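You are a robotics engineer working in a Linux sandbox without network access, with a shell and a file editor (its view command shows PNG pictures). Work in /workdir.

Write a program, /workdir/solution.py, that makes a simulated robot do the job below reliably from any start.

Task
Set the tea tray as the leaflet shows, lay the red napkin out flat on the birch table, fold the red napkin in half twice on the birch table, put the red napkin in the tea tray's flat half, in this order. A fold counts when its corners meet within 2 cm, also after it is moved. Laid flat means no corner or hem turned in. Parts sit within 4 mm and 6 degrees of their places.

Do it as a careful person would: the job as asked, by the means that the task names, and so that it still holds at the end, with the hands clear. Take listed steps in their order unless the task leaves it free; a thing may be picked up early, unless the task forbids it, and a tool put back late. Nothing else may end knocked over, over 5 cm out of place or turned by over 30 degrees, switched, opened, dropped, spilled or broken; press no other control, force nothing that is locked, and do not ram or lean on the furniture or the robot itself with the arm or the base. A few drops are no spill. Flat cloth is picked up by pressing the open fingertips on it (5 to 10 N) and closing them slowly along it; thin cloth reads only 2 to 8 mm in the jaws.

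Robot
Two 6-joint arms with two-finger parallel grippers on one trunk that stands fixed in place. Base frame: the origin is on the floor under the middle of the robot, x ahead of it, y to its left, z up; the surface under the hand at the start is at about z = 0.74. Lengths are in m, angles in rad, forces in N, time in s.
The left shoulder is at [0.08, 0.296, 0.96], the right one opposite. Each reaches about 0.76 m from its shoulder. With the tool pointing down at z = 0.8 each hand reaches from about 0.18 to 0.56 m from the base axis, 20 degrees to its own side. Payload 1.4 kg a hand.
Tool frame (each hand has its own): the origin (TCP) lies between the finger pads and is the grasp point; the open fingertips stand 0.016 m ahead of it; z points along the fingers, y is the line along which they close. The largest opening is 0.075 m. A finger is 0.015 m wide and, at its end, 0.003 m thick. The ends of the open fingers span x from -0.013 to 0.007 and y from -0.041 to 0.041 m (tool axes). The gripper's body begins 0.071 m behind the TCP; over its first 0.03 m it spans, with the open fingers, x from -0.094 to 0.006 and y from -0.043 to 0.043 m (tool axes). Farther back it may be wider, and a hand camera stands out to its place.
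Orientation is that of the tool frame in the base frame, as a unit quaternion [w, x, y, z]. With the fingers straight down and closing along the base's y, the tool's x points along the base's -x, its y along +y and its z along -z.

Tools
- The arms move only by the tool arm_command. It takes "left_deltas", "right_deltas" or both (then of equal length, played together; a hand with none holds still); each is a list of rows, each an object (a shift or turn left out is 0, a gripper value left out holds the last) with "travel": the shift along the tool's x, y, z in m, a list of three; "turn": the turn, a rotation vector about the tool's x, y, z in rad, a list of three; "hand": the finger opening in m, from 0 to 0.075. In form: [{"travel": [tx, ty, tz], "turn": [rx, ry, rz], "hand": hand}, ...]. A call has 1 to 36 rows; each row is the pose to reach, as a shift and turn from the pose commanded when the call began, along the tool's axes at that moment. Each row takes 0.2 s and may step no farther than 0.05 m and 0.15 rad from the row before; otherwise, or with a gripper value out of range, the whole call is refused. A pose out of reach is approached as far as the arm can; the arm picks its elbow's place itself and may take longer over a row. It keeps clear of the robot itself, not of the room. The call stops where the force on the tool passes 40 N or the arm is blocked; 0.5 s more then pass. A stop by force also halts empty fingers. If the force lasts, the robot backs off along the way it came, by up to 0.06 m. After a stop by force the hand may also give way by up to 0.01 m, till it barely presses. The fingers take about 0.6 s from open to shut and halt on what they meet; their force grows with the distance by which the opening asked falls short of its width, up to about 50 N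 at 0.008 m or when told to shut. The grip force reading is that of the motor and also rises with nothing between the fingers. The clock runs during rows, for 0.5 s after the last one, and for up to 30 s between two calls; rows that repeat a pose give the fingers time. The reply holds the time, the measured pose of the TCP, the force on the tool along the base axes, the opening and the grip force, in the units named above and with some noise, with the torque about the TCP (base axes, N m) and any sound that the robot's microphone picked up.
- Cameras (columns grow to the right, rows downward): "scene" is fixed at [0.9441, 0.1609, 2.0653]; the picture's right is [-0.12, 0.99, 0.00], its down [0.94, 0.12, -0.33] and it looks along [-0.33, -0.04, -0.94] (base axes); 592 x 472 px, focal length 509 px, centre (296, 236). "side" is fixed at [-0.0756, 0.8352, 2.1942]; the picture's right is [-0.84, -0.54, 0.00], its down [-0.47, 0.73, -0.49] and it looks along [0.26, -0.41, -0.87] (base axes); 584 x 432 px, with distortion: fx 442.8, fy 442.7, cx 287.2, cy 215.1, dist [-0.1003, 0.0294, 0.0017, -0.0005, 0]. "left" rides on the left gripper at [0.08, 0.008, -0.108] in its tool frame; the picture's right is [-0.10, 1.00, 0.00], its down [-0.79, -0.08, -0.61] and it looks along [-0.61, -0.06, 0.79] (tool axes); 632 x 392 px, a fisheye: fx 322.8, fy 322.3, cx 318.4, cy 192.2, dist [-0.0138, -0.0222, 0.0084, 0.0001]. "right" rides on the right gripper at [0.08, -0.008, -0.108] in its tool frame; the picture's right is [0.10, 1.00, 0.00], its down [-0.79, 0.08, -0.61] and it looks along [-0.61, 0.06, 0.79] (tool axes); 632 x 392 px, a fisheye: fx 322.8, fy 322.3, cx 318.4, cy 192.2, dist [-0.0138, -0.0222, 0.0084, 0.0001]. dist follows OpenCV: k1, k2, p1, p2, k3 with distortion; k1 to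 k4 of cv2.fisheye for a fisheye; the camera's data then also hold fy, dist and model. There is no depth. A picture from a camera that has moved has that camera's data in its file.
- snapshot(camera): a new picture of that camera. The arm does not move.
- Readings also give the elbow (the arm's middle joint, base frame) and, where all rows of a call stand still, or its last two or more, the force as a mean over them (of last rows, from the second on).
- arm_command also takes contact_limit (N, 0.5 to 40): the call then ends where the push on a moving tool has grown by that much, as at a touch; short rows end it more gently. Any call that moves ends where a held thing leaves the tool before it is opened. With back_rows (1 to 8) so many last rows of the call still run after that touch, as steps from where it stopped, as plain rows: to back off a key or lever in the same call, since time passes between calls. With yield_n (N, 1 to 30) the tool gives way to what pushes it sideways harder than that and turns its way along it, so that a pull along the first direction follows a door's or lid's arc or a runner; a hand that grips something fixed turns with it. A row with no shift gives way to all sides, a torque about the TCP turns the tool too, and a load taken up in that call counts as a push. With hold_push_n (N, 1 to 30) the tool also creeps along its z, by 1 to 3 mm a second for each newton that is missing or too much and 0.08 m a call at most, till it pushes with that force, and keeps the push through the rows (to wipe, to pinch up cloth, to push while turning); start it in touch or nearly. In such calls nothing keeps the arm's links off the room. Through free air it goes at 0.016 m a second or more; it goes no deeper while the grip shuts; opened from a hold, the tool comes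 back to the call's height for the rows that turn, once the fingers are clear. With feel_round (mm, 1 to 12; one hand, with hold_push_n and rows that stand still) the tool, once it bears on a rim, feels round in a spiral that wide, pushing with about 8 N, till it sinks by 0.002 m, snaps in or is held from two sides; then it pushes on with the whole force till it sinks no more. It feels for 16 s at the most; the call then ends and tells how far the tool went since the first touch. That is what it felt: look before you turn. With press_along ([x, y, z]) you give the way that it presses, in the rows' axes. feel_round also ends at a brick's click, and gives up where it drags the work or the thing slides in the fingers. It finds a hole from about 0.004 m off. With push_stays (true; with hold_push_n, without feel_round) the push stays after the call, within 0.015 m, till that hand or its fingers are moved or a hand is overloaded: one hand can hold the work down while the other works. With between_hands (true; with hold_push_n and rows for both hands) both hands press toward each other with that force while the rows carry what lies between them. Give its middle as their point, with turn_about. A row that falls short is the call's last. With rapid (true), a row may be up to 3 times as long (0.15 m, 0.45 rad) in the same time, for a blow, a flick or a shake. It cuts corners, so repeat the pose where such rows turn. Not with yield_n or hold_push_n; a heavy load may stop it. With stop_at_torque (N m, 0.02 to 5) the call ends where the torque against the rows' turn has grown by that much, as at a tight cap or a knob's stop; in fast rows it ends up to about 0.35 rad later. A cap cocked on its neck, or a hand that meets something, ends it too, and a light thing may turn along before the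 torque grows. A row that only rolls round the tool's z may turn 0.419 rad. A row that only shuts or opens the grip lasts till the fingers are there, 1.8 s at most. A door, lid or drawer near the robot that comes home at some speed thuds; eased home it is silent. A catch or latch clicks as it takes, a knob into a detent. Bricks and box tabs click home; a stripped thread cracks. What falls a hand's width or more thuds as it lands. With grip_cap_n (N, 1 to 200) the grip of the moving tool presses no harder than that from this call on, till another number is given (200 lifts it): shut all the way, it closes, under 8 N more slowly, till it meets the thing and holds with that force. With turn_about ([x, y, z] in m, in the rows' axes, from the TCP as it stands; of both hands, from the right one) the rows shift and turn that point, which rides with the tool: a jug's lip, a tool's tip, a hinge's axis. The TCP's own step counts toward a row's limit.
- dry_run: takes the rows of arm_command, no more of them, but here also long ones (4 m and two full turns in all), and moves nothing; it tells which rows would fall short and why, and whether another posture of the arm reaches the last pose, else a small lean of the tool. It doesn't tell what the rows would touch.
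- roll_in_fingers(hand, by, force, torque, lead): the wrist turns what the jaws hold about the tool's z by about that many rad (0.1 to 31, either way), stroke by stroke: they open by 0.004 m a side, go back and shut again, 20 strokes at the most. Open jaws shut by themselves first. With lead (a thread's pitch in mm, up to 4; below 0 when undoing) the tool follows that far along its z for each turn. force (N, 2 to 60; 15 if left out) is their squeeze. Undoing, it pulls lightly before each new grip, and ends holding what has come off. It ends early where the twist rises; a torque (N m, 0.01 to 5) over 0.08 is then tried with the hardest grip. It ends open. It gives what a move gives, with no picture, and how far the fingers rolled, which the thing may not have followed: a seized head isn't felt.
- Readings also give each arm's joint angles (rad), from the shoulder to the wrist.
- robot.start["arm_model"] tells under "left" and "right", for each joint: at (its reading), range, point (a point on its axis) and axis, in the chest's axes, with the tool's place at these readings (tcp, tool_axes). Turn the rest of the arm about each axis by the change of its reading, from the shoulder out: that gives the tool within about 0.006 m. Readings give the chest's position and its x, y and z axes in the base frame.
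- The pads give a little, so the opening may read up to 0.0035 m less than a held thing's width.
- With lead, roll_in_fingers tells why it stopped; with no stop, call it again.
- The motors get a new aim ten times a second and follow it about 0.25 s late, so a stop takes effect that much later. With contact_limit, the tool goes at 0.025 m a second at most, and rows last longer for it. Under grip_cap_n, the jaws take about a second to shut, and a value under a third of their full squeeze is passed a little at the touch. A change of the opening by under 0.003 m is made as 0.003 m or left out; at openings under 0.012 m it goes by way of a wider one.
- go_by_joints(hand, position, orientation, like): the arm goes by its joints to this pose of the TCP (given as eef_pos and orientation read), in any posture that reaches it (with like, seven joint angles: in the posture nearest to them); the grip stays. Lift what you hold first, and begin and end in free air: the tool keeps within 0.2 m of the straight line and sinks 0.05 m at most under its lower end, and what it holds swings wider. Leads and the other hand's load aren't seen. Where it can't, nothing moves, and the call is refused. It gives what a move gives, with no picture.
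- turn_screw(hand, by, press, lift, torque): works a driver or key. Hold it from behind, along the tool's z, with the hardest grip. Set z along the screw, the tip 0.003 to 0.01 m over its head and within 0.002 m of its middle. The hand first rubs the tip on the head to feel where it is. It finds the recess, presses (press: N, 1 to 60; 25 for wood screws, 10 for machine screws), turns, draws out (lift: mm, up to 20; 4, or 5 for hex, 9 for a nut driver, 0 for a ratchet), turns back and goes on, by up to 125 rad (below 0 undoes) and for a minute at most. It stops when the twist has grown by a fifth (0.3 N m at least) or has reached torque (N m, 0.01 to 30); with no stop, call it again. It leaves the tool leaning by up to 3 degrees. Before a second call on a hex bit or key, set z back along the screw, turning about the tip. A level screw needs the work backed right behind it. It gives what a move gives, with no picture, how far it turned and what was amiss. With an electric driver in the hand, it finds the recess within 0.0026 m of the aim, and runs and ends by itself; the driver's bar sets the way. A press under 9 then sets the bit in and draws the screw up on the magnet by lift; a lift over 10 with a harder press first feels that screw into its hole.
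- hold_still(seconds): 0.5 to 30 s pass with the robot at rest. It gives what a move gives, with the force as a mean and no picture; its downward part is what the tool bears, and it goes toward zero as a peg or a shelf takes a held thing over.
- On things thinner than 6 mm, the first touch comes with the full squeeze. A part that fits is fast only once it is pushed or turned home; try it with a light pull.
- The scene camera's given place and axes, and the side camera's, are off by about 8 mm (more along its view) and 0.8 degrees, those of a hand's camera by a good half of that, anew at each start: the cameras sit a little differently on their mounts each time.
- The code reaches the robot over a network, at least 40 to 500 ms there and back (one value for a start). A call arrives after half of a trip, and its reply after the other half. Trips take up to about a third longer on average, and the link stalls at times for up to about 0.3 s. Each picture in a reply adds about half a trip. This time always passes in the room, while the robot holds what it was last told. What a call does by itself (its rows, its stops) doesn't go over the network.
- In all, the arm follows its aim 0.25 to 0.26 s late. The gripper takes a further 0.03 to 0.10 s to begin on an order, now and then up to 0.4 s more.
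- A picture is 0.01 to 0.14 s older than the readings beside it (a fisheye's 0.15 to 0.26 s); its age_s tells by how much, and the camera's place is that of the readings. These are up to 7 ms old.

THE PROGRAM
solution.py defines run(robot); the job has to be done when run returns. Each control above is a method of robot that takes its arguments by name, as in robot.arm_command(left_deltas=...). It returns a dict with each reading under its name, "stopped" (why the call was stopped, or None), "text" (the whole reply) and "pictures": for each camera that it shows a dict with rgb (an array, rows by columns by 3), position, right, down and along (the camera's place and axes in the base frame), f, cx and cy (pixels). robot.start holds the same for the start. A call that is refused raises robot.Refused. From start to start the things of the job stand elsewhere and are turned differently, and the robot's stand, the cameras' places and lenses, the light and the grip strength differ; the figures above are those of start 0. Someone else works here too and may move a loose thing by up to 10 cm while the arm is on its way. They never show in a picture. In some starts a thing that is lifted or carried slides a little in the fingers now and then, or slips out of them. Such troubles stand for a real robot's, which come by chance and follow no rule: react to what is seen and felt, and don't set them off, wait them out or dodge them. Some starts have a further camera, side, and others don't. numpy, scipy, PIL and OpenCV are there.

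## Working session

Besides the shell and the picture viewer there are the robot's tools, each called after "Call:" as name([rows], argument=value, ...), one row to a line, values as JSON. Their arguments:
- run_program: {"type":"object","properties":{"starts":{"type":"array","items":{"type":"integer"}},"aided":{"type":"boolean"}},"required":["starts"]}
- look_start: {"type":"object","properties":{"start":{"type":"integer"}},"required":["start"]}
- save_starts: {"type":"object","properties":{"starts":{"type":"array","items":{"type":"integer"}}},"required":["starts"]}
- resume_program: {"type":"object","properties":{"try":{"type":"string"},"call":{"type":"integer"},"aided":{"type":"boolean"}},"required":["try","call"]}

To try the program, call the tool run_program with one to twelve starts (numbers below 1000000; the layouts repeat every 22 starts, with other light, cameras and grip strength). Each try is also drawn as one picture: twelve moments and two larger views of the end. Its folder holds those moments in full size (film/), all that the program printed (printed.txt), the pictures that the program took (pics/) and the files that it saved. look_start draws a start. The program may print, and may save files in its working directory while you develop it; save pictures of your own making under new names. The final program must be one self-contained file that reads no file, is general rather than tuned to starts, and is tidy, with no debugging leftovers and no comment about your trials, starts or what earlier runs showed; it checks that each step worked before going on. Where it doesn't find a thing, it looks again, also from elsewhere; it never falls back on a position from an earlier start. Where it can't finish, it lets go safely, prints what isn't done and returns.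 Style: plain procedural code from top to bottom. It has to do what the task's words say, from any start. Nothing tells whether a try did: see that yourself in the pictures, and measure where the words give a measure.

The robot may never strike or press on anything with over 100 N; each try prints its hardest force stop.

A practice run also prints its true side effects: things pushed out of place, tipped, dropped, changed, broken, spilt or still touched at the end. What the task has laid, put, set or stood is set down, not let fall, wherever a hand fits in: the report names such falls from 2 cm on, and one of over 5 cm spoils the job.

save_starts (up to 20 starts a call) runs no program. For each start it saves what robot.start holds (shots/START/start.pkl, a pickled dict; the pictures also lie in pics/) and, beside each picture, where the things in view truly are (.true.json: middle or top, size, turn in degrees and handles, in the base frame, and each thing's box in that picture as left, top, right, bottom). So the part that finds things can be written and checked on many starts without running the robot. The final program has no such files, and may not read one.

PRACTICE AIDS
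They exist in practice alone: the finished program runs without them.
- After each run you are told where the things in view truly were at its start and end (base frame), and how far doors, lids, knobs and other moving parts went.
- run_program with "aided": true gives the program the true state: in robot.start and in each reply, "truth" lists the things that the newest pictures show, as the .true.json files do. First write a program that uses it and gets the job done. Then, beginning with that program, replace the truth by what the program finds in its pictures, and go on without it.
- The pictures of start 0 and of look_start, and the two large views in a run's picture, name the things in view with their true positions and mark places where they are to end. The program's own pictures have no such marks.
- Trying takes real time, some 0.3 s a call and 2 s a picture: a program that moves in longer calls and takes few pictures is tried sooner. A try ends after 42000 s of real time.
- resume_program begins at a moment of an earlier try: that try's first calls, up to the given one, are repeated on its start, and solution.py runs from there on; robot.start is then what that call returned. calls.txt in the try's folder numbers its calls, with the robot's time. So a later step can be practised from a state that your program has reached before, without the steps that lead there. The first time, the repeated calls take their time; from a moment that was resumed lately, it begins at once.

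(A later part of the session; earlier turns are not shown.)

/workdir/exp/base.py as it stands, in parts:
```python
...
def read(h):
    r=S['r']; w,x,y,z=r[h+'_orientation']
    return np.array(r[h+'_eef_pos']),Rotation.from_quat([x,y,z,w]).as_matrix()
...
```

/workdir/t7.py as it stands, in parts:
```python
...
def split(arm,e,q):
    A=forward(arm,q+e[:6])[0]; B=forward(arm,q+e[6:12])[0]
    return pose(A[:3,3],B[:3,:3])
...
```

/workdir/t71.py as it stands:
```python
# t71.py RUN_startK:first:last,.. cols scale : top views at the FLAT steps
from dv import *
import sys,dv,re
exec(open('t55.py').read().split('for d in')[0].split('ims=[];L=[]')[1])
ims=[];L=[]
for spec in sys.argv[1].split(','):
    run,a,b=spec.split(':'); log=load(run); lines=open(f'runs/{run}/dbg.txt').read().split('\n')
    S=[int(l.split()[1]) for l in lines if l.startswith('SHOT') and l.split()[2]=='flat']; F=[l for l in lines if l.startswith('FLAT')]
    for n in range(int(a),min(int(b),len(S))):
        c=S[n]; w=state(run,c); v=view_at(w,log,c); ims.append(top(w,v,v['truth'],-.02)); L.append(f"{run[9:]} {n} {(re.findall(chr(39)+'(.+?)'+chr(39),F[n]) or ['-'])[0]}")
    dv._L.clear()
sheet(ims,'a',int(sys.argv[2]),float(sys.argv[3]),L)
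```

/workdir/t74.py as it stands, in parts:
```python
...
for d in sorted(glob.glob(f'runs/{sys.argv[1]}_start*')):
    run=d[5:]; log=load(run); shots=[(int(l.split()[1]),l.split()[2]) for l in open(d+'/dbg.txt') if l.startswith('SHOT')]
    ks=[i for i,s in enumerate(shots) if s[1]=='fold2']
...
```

View /workdir/v/b.png

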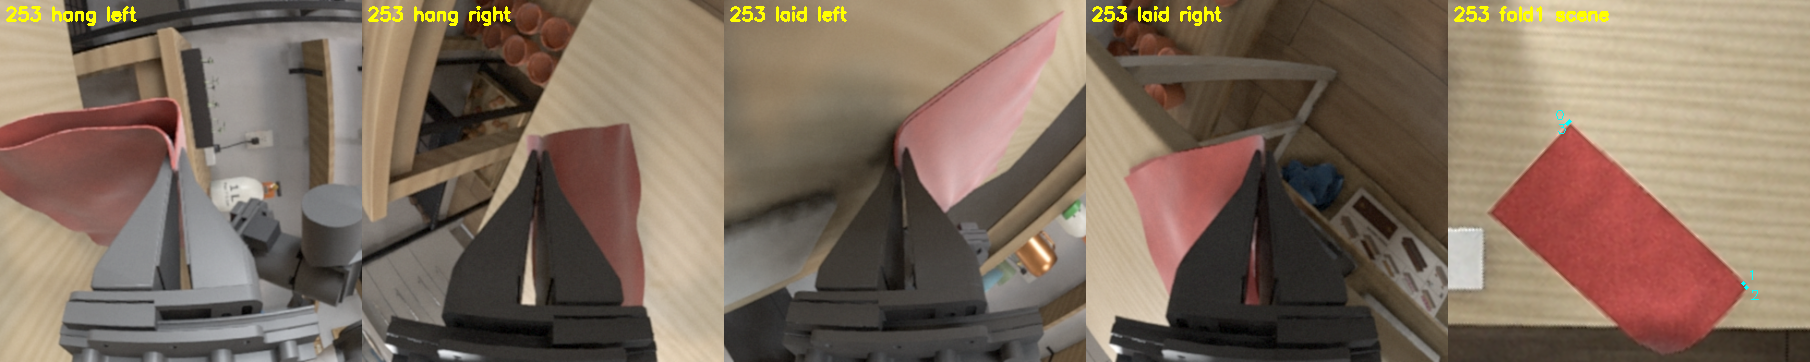

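View /workdir/v/a.png

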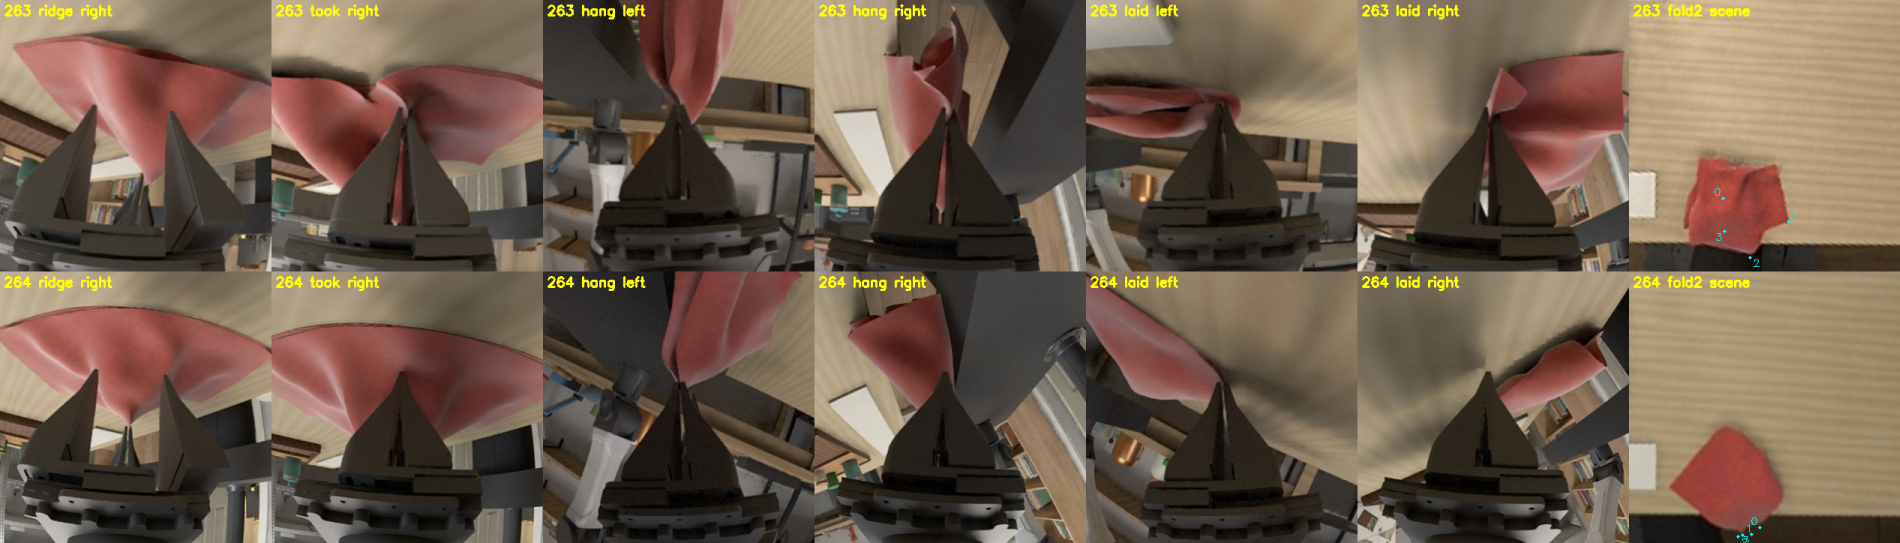

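```bash
cd /workdir && cat > t75.py <<'E'
# t75.py RUN,.. : fold-2 grasp statistics
import sys,glob,re
N=lambda s:[int(float(x)) for x in re.findall(r'-?\d+\.?\d*',s)]
for r in sys.argv[1].split(','):
  for d in sorted(glob.glob(f'runs/{r}_start*')):
    out=''
    for l in open(d+'/dbg.txt'):
        if l.startswith('  press'): pr=re.sub(r"[{}'()\[\],]|array",' ',l[8:]); pr=' '.join(pr.split()[1:5])
        if l.startswith('  fold'): fo=re.sub(r"['{} ]",'',l.strip())[4:]
        if l.startswith('SHOT') and l.split()[2] in('ridge','took') and 'sides' in l:
            s=sorted(N(l.split('sides')[1].split('diag')[0]))[2:]; w=N(l.split(' w ')[1]); top=l.split()[8]
            out+=f' [{pr}] L{w[0]} top{top} {s}' if 'ridge' in l else f' -> {s} R{w[1]}'
        if l.startswith('FOLD2') and out: print(d[5:8],d[14:],fo.ljust(55),out,' gap',max(map(int,re.findall(r':(\d+)',l)))); out=''
E
python3 t75.py 112,113
```

```text
112 242 0.51l:[(-62,40),(-73,42)],r:[(-242,30),(90,41)]          [: 2.6 -2.2 -0.2] L20 top75 [284, 293] -> [231, 237] R35  gap 21
112 243 0.72l:[(-62,30),(-90,41)],r:[(-242,40),(90,31)]          [: 2. -1.5 -1.8] L23 top78 [280, 286] -> [208, 236] R30  gap 21
112 244 0.3l:[(-61,40),(-73,42)],r:[(-61,30),(-90,36)]           [: 2.4 -2.8 -0.] L22 top76 [287, 289] -> [225, 230] R36  gap 23
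112 245 0.76l:[(-75,40),(-73,42)],r:[(-255,40),(90,41)]          [: 1.6 -2.1 -0.4] L19 top77 [284, 292] -> [233, 237] R28  gap 17
112 246 0.27l:[(-62,30),(-90,31)],r:[(-242,40),(90,41)]          [: 0.4 -0.4 -2.1] L23 top80 [271, 284] -> [217, 231] R26  gap 53
112 248 0.72l:[(-60,40),(-75,46)],r:[(-240,30),(90,22)]          [: 2.2 -1.6 -3.4] L20 top78 [271, 277] -> [205, 230] R31  gap 19
112 250 0.43l:[(-44,40),(-90,49)],r:[(-44,30),(-90,22)]          [: 1.9 -1.8 -1.2] L22 top77 [286, 291] -> [231, 235] R33  gap 10
112 252 0.57l:[(-45,40),(-73,42)],r:[(-225,30),(90,41)]          [: 1.6 -0.7 0.] L19 top79 [287, 299] -> [250, 262] R27  gap 27
112 254 0.85l:[(-73,40),(-90,41)],r:[(-253,40),(90,31)]          [: 2. -3. -3.] L22 top78 [284, 291] -> [220, 222] R35  gap 13
112 256 0.18l:[(-58,40),(-90,49)],r:[(-238,20),(90,14)]          [: 1.4 -1.3 -4.4] L21 top76 [284, 288] -> [238, 244] R31  gap 11
112 258 0.85l:[(-59,40),(-90,41)],r:[(-239,40),(90,31)]          [: 1.7 -1.5 -1.2] L21 top81 [280, 284] -> [227, 233] R37  gap 13
113 247 0.64l:[(-58,40),(-90,49)],r:[(-238,30),(90,22)]          [: 2.1 -1.7 -1.] L23 top75 [283, 287] -> [235, 237] R29  gap 10
113 251 0.39l:[(-60,40),(-90,48)],r:[(-240,30),(90,36)]          [: 1.9 -0.9 -0.2] L20 top75 [282, 286] -> [231, 234] R29  gap 21
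113 257 0.76l:[(-58,40),(-73,42)],r:[(-238,40),(90,41)]          [: 1.7 -1.6 -0.7] L22 top79 [283, 286] -> [233, 237] R31  gap 16
113 259 0.42l:[(-60,40),(-90,48)],r:[(-240,30),(90,36)]          [: 2.3 -3.9 0.5] L20 top75 [288, 293] -> [236, 239] R31  gap 7
113 260 0.3l:[(-60,40),(-73,42)],r:[(-60,30),(-90,36)]           [: 1.5 -2.3 1.4] L21 top73 [284, 289] -> [231, 236] R35  gap 15
113 262 0.46l:[(-43,40),(-90,49)],r:[(-43,30),(-90,22)]          [: 1.7 -1.9 -1.] L23 top76 [290, 296] -> [236, 240] R32  gap 14
113 263 0.72l:[(-57,40),(-90,49)],r:[(-237,30),(90,22)]          [: 0.9 -1.6 -2.3] L21 top80 [290, 296] -> [247, 258] R18  gap 120
113 264 0.58l:[(-61,40),(-90,48)],r:[(-241,30),(90,41)]          [: 2.7 -1.7 0.2] L18 top70 [304, 312] -> [304, 312] R0  gap 40
113 277 0.44l:[(-43,40),(-73,47)],r:[(-43,30),(-90,36)]          [: 1.5 -1.4 -1.4] L21 top77 [284, 288] -> [229, 233] R28  gap 13
```

```bash
cd /workdir && python3 t71.py 113_start261:0:18 6 .8; grep "^FLAT\|  hem" runs/113_start261/dbg.txt | cut -c1-150 | head -24
```

```text
FLAT [] 0.32 [158. 147. 248. 198.] [ 8. 17.  6. 16.] 40 far flat False
FLAT ['spread'] 0.413 [328. 276. 253.  65.] [ 4. 48. 31.  5.] 43 far flat False
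FLAT ['comb'] 0.573 [266. 175. 286. 261.] [43.  4. 21. 50.] 33 far flat False
FLAT ['draw'] 0.684 [320. 195. 282. 267.] [ 9.  4. 25. 38.] 26 far flat False
FLAT ['draw'] 0.688 [318. 200. 282. 265.] [10.  4. 26. 37.] 26 far flat False
  hem 0.58 [[0.01, -0.27], [0.26, -0.44]] 0.98 {'l': [(-39, 0), (-90, 0)], 'r': [(-38, 10), (-90, 10)]}
  hem 0.09 [[0.14, -0.12], [0.01, -0.27]] 0.95 {'l': [(83, 10), (75, 10)], 'r': [(58, 10), (90, 10)]}
  hem 0.05 [[0.26, -0.44], [0.36, -0.29]] -inf None
  hem 0.03 [[0.36, -0.29], [0.14, -0.12]] 0.3 {'r': [(-30, 30), (90, 30)], 'l': [(-64, 20), (60, 10)]}
FLAT ['lay'] 0.845 [253. 304. 269. 316.] [1. 3. 4. 2.] 11 far flat True
FLAT ['dip'] 0.863 [309. 270. 307. 268.] [1. 4. 4. 3.] 4 far flat True
FLAT ['push'] 0.882 [319. 270. 308. 270.] [1. 2. 2. 3.] 3 far flat True
FLAT ['dip'] 0.872 [311. 265. 309. 276.] [2. 2. 4. 4.] 5 far flat True
FLAT ['push'] 0.884 [318. 275. 309. 267.] [1. 2. 4. 3.] 4 far flat True
FLAT ['dip'] 0.645 [314. 201. 305. 197.] [4. 5. 4. 4.] 14 far flat True
FLAT ['draw'] 0.933 [274. 320. 316. 289.] [ 5.  2. 12.  5.] 15 far flat True
FLAT ['draw'] 0.935 [264. 317. 313. 314.] [ 2.  2. 15.  7.] 12 far flat True
  hem 0.81 [[0.38, -0.39], [0.31, -0.09]] -0.17 {'r': [(83, 40), (-90, 10)], 'l': [(-73, 10), (75, 10)]}
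  hem 0.67 [[0.31, -0.09], [0.01, -0.18]] 0.54 {'l': [(17, 30), (60, 20)], 'r': [(31, 10), (-255, 10)]}
  hem 0.62 [[0.07, -0.43], [0.38, -0.39]] -inf None
  hem 0.14 [[0.01, -0.18], [0.07, -0.43]] 0.99 {'l': [(-73, 0), (-90, 0)], 'r': [(-85, 10), (-90, 10)]}
FLAT ['lay'] 0.828 [256. 311. 255. 311.] [2. 4. 3. 4.] 5 far flat True
FLAT ['dip'] 0.815 [311. 251. 313. 252.] [3. 3. 3. 3.] 3 far flat True
FLAT ['push'] 0.837 [316. 253. 311. 258.] [4. 1. 4. 3.] 7 far flat True
```

View /workdir/v/a.png

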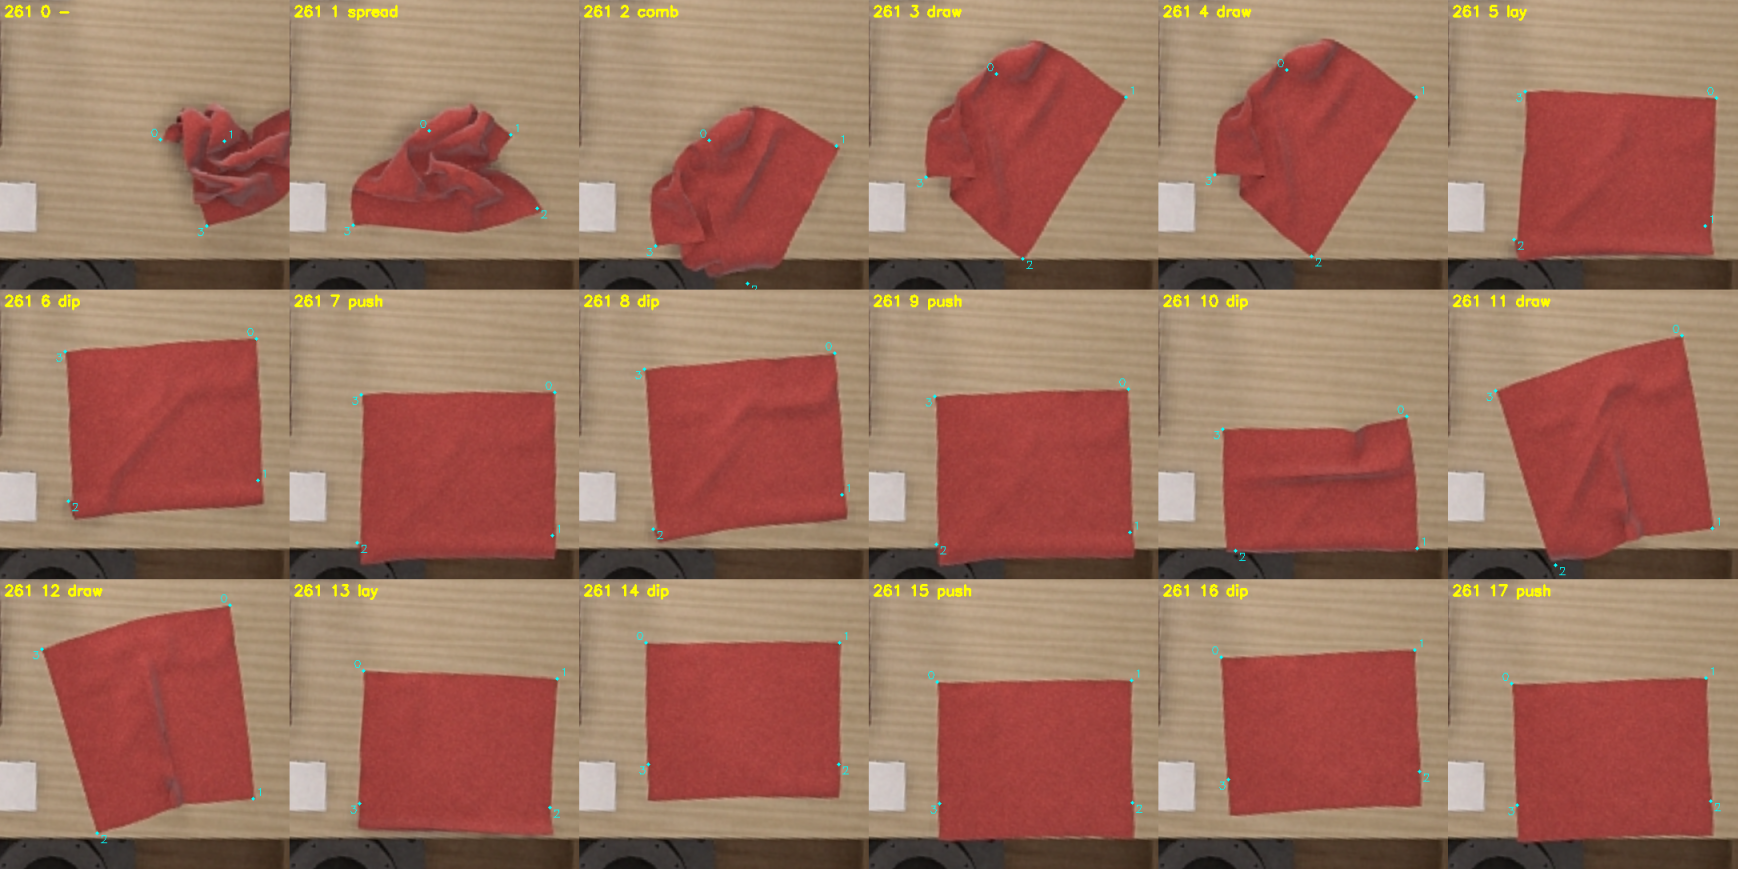

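```bash
cd /workdir && cat > t76.py <<'E'
# t76.py RUN,.. : every dip: lengths before/after, path, stops
import sys,glob,re
for r in sys.argv[1].split(','):
  for d in sorted(glob.glob(f'runs/{r}_start*')):
    L=open(d+'/dbg.txt').read().split('\n'); idx=[i for i,l in enumerate(L) if l.startswith('FLAT')]
    for a,b in zip(idx,idx[1:]):
        if "['dip']" in L[b]:
            sl=[l for l in L[a:b] if l.startswith('  slide')]; st=[l[5:90] for l in L[a:b] if l.startswith('  !!')]
            sa,sb=(L[i-2].split(' open ')[1].split(' diag')[0]+' z'+L[i-2].split(' z ')[1].split(' w')[0] for i in (a,b))
            print(d[14:],re.findall(r"'(\w+)'",L[a])[0][:3],re.sub(r"[ ']",'',sl[0].split("} {")[1])[3:-2].replace('0.','.'),sa.replace(', ',',').replace('sides ','').replace('top ','t'),'=>',sb.replace(', ',',').replace('sides ','').replace('top ','t'),st or '')
E
python3 t76.py 112,113 | cut -c1-230 | awk 'NR<=200' | grep -v "^24[2-6]\|^24[78]\|^25[147]"
```

```text
250 lay [.23,-.29],[.14,-.29],[.29,-.27] 0.8 t20 [302,236,308,200] z[1,5,1,1] => 0.85 t23 [308,245,308,234] z[1,4,1,1] 
250 pus [.21,-.29],[.11,-.29],[.29,-.27] 0.86 t14 [306,243,312,234] z[1,4,1,1] => 0.86 t11 [304,241,308,235] z[1,4,1,1] 
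250 pus [.17,-.29],[.07,-.29],[.28,-.27] 0.77 t7 [309,207,312,215] z[1,4,2,-19] => 0.58 t8 [306,231,307,220] z[1,5,-136,-141] 
252 lay [.21,-.3],[.12,-.3],[.27,-.27] 0.86 t20 [307,264,277,251] z[3,1,1,1] => 0.88 t8 [310,237,276,276] z[2,1,1,1] 
252 pus [.14,-.3],[.08,-.3],[.26,-.27] 0.78 t8 [308,216,277,228] z[3,1,5,-19] => 1.0 t11 [312,314,305,310] z[2,1,1,11] 
252 pus [.2,-.3],[.07,-.3],[.29,-.28] 0.82 t11 [308,262,309,279] z[3,1,-43,-55] => 0.99 t18 [312,312,305,306] z[2,1,1,18] 
255 lay [.19,-.3],[.12,-.3],[.27,-.27] 0.8 t24 [307,230,275,249] z[2,8,11,1] => 0.89 t20 [308,299,266,293] z[2,9,1,17] 
255 pus [.18,-.3],[.08,-.3],[.27,-.27] 0.87 t9 [305,279,300,287] z[2,9,-43,-48] => 0.99 t25 [308,308,296,308] z[2,8,1,25] 
255 pus [.18,-.29],[.05,-.29],[.27,-.27] 0.86 t9 [305,278,301,281] z[2,9,-46,-54] => 0.54 t8 [304,227,302,232] z[2,8,-156,-156] 
255 lay [.2,-.3],[.12,-.3],[.27,-.27] 0.78 t35 [310,247,273,251] z[1,9,2,1] => 0.92 t30 [310,303,260,290] z[1,9,10,1] 
255 pus [.18,-.3],[.08,-.3],[.27,-.27] 0.86 t23 [308,275,259,272] z[1,9,-54,-16] => 0.99 t22 [310,308,301,311] z[1,9,1,22] 
255 pus [.18,-.29],[.05,-.29],[.27,-.27] 0.86 t9 [308,270,302,279] z[1,9,-55,-56] => 0.54 t9 [308,225,305,230] z[1,9,-155,-157] 
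256 lay [.19,-.28],[.12,-.28],[.27,-.28] 0.81 t19 [309,216,310,191] z[1,7,1,1] => 0.87 t19 [308,283,313,227] z[1,7,1,1] 
256 pus [.18,-.29],[.08,-.29],[.27,-.28] 0.88 t19 [309,242,314,230] z[1,7,2,1] => 0.89 t7 [312,279,306,275] z[1,7,-38,-55] 
258 lay [.22,-.31],[.14,-.3],[.29,-.27] 0.77 t23 [309,226,308,202] z[1,1,7,1] => 0.9 t20 [313,305,304,238] z[1,1,1,1] 
258 pus [.21,-.29],[.11,-.29],[.29,-.27] 0.87 t16 [311,255,303,237] z[1,1,-57,1] => 0.72 t6 [311,232,307,231] z[1,1,-96,-98] 
253 lay [.2,-.29],[.12,-.29],[.27,-.27] 0.77 t22 [302,250,307,218] z[1,5,1,1] => 0.9 t19 [305,305,305,262] z[1,5,9,1] 
253 pus [.18,-.29],[.08,-.29],[.27,-.27] 0.85 t20 [305,266,305,275] z[1,5,-13,1] => 0.99 t8 [306,304,307,313] z[1,5,-13,-11] 
259 lay [.23,-.3],[.14,-.3],[.29,-.27] 0.86 t19 [309,285,309,254] z[1,2,1,1] => 0.99 t7 [312,309,307,313] z[1,2,1,1] 
260 lay [.22,-.3],[.14,-.3],[.29,-.28] 0.83 t27 [296,270,294,268] z[12,9,8,-1] => 0.98 t10 [304,302,304,315] z[4,9,1,2] 
261 lay [.22,-.29],[.14,-.29],[.29,-.27] 0.83 t21 [209,311,242,311] z[1,1,1,1] => 0.86 t19 [230,310,243,312] z[1,1,1,1] 
261 pus [.2,-.3],[.11,-.3],[.29,-.27] 0.87 t12 [233,316,241,314] z[1,1,3,1] => 0.86 t19 [230,311,260,311] z[1,1,1,1] 
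261 pus [.2,-.29],[.07,-.29],[.29,-.27] 0.89 t10 [233,315,241,314] z[1,1,5,1] => 0.67 t18 [236,296,231,300] z[1,-98,-115,1] 
261 lay [.22,-.29],[.14,-.29],[.29,-.27] 0.82 t20 [314,210,309,216] z[1,4,1,1] => 0.8 t6 [315,198,309,197] z[1,4,1,1] 
261 pus [.21,-.29],[.11,-.29],[.29,-.27] 0.82 t5 [315,199,314,198] z[1,4,1,1] => 0.82 t5 [315,198,310,199] z[1,4,1,1] 
261 pus [.2,-.29],[.07,-.29],[.29,-.27] 0.83 t5 [316,200,315,198] z[1,4,1,1] => 0.64 t33 [298,141,308,167] z[1,4,1,1] 
261 lay [.17,-.29],[.14,-.29],[.28,-.27] 0.64 t20 [316,110,307,95] z[1,4,1,1] => 0.81 t20 [315,229,306,189] z[1,4,1,1] 
261 pus [.2,-.29],[.11,-.29],[.29,-.27] 0.82 t20 [315,231,309,191] z[1,4,1,1] => 0.88 t20 [313,271,305,233] z[1,4,1,1] 
262 pus [.18,-.3],[.12,-.3],[.27,-.28] 0.83 t7 [300,262,312,270] z[1,1,-56,-58] => 1.0 t5 [308,308,307,315] z[1,1,1,1] 
263 lay [.22,-.3],[.14,-.3],[.29,-.27] 0.78 t34 [309,247,275,247] z[1,1,2,1] => 0.88 t19 [311,303,264,275] z[1,1,5,6] 
263 pus [.2,-.29],[.11,-.29],[.29,-.27] 0.87 t13 [310,270,266,267] z[1,1,-47,-15] => 0.75 t7 [309,253,300,250] z[1,1,-77,-93] 
263 pus [.2,-.28],[.07,-.28],[.29,-.27] 0.85 t7 [307,283,303,274] z[1,1,-39,-57] => 0.65 t6 [311,235,299,243] z[1,1,-116,-115] 
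264 lay [.21,-.3],[.14,-.3],[.29,-.27] 0.78 t32 [307,205,304,246] z[1,8,1,1] => 0.91 t24 [311,235,301,310] z[1,8,1,2] 
264 pus [.2,-.29],[.11,-.29],[.29,-.27] 0.85 t18 [307,235,297,257] z[1,8,1,-58] => 0.81 t8 [309,264,299,246] z[1,8,-58,-75] 
264 pus [.2,-.29],[.06,-.29],[.29,-.27] 0.84 t8 [303,276,307,258] z[1,8,-45,-57] => 0.98 t11 [309,312,300,308] z[1,8,1,-1] 
264 lay [.22,-.3],[.14,-.3],[.29,-.27] 0.8 t20 [305,200,311,201] z[1,8,1,1] => 0.82 t8 [312,195,312,198] z[1,8,1,1] 
264 pus [.14,-.28],[.1,-.28],[.25,-.27] 0.69 t8 [309,180,312,178] z[1,8,4,1] => 0.99 t8 [310,312,307,311] z[1,8,1,-12] 
277 lay [.2,-.28],[.12,-.28],[.27,-.27] 0.85 t25 [307,250,295,253] z[2,8,1,1] => 0.86 t18 [309,239,287,264] z[1,8,1,1] 
277 pus [.16,-.29],[.11,-.29],[.28,-.27] 0.72 t8 [306,231,305,236] z[2,8,-93,-94] => 0.99 t8 [307,308,305,313] z[4,8,1,4] 
```

```bash
cd /workdir && for d in runs/054_*; do echo -n "${d:14} "; grep -m1 -A6 "^SHOT.* laid" $d/dbg.txt | grep "^SHOT\|!!" | head -3 | sed 's/SHOT [0-9]* //; s/ t [0-9]*//; s/diag.*] z/z/; s/ w .*//' | tr '\n' ' ' | cut -c1-220; echo; done; grep -n "LAYING\b" -A2 src_bak10/g_lay.py | head -20; grep -n "def plan_lay" -A16 src_bak10/g_lay.py | grep -n "table_spot\|plan_carry"; for d in runs/11[23]_*; do echo -n "${d:14} "; grep -m1 -A6 "^SHOT.* laid" $d/dbg.txt | grep "^SHOT\|!!" | head -2 | sed 's/SHOT [0-9]* //; s/ t [0-9]*//; s/diag.*] z/z/; s/ w .*//' | tr '\n' ' ' | cut -c1-220; echo; done | head -12
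```

```text
198 laid open 0.27 top 63 sides [133, 189, 34, 228] z [27, 1, 21, 11] flat open 0.3 top -641 sides [76, 215, 161, 103] z [-700, -726, -725, -668] flat open 0.3 top -641 sides [76, 215, 161, 103] z [-700, -726, -725, -668] 

199 laid open 0.64 top 57 sides [144, 274, 219, 311] z [1, 1, 0, 1] flat open 0.61 top 26 sides [164, 262, 228, 315] z [1, 1, -118, 1] 

201 laid open 0.64 top 65 sides [235, 210, 258, 161] z [9, 56, 47, 1] flat open 0.56 top 19 sides [246, 195, 238, 162] z [8, -94, -99, 1] 

203 laid open 0.75 top 41 sides [307, 222, 308, 202] z [1, 2, -5, 1] flat open 0.79 top 7 sides [308, 237, 299, 200] z [1, 2, -98, 1] 

204 laid open 0.45 top 64 sides [149, 164, 189, 188] z [54, 12, 1, 38] flat open 0.35 top -691 sides [242, 132, 190, 280] z [-739, -730, -736, -739] 

205 laid open 0.63 top 51 sides [305, 249, 311, 108] z [18, 6, 5, 1]   !! 130 239.4 ["left hand out of reach, approached as far as the arm can: row 1 (row 1: the arm can't take that pose from this posture; short by 0.0 m and

206 laid open 0.82 top 42 sides [306, 262, 294, 244] z [1, 4, 31, -2] flat open 0.78 top 7 sides [308, 257, 302, 254] z [1, 4, -73, -80] 

207 laid open 0.8 top 36 sides [304, 257, 314, 231] z [1, 6, 33, -13] flat open 0.74 top 8 sides [305, 240, 307, 249] z [1, 6, -96, -79] 

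208 laid open 0.81 top 44 sides [307, 267, 303, 251] z [1, 2, 35, -6] flat open 0.74 top 8 sides [307, 243, 301, 256] z [1, 1, -96, -85] 

211 laid open 0.77 top 41 sides [305, 262, 301, 203] z [1, 6, 19, 1] flat open 0.78 top 7 sides [306, 257, 277, 215] z [1, 6, -72, 4] 

217 laid open 0.74 top 43 sides [308, 211, 280, 210] z [1, 6, 1, 1] flat open 0.8 top 17 sides [309, 200, 264, 216] z [1, 6, 1, 4] 

218 laid open 0.76 top 51 sides [306, 255, 299, 230] z [1, 1, 11, -8] flat open 0.71 top 6 sides [307, 246, 305, 238] z [1, 1, -92, -99] 

6:LAYING = [(0.1, 0, 0.05), (0.4, 0.1, 0.16), (0.7, 0.2, 0.23), (1, 0.31, 0.255), (1, 0.23, 0.18), (1, 0.15, 0.1),
7-          (1, 0.075, 0.035), (1, 0, 0)]
8-
--
59:                    {hand: ahead for hand in HANDS}, turn, toward(ahead), tipped(ahead, tip_over), LAYING)
60-                   for aside, tip_over in grid((0.02, 0.02), (30 * DEG, 15 * DEG))]
61-        plans.append(plan_carry(w, taken, dict(zip(hands, closings)), choices, (4, 1, 1), 0.032))
9:58-                    crease_spots(table_spot(w, -0.012, MIDDLE + aside), ahead, SIDE / 2 - 0.015),
12:61-        plans.append(plan_carry(w, taken, dict(zip(hands, closings)), choices, (4, 1, 1), 0.032))
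242 laid open 0.81 top 40 sides [303, 252, 302, 217] z [1, 7, 33, 1] flat open 0.83 top 17 sides [303, 254, 286, 226] z [1, 7, 1, 0] 

243 laid open 0.6 top 47 sides [247, 265, 242, 195] z [7, 3, 25, 0] flat open 0.6 top 45 sides [256, 255, 224, 192] z [8, 3, 16, 1] 

244 laid open 0.73 top 46 sides [305, 251, 305, 207] z [1, 7, 16, 0] flat open 0.78 top 29 sides [306, 251, 305, 199] z [1, 7, 1, 1] 

245 laid open 0.8 top 44 sides [306, 241, 314, 203] z [1, 6, 8, 1] flat open 0.83 top 19 sides [307, 243, 308, 205] z [1, 6, 1, 1] 

246 laid open 0.5 top 58 sides [56, 233, 181, 275] z [1, 5, 1, 12] flat open 0.55 top 35 sides [49, 239, 162, 277] z [5, 8, 1, -62] 

248 laid open 0.74 top 45 sides [309, 243, 297, 247] z [1, 5, 13, 1] flat open 0.77 top 31 sides [309, 244, 301, 239] z [1, 5, 1, 1] 
```

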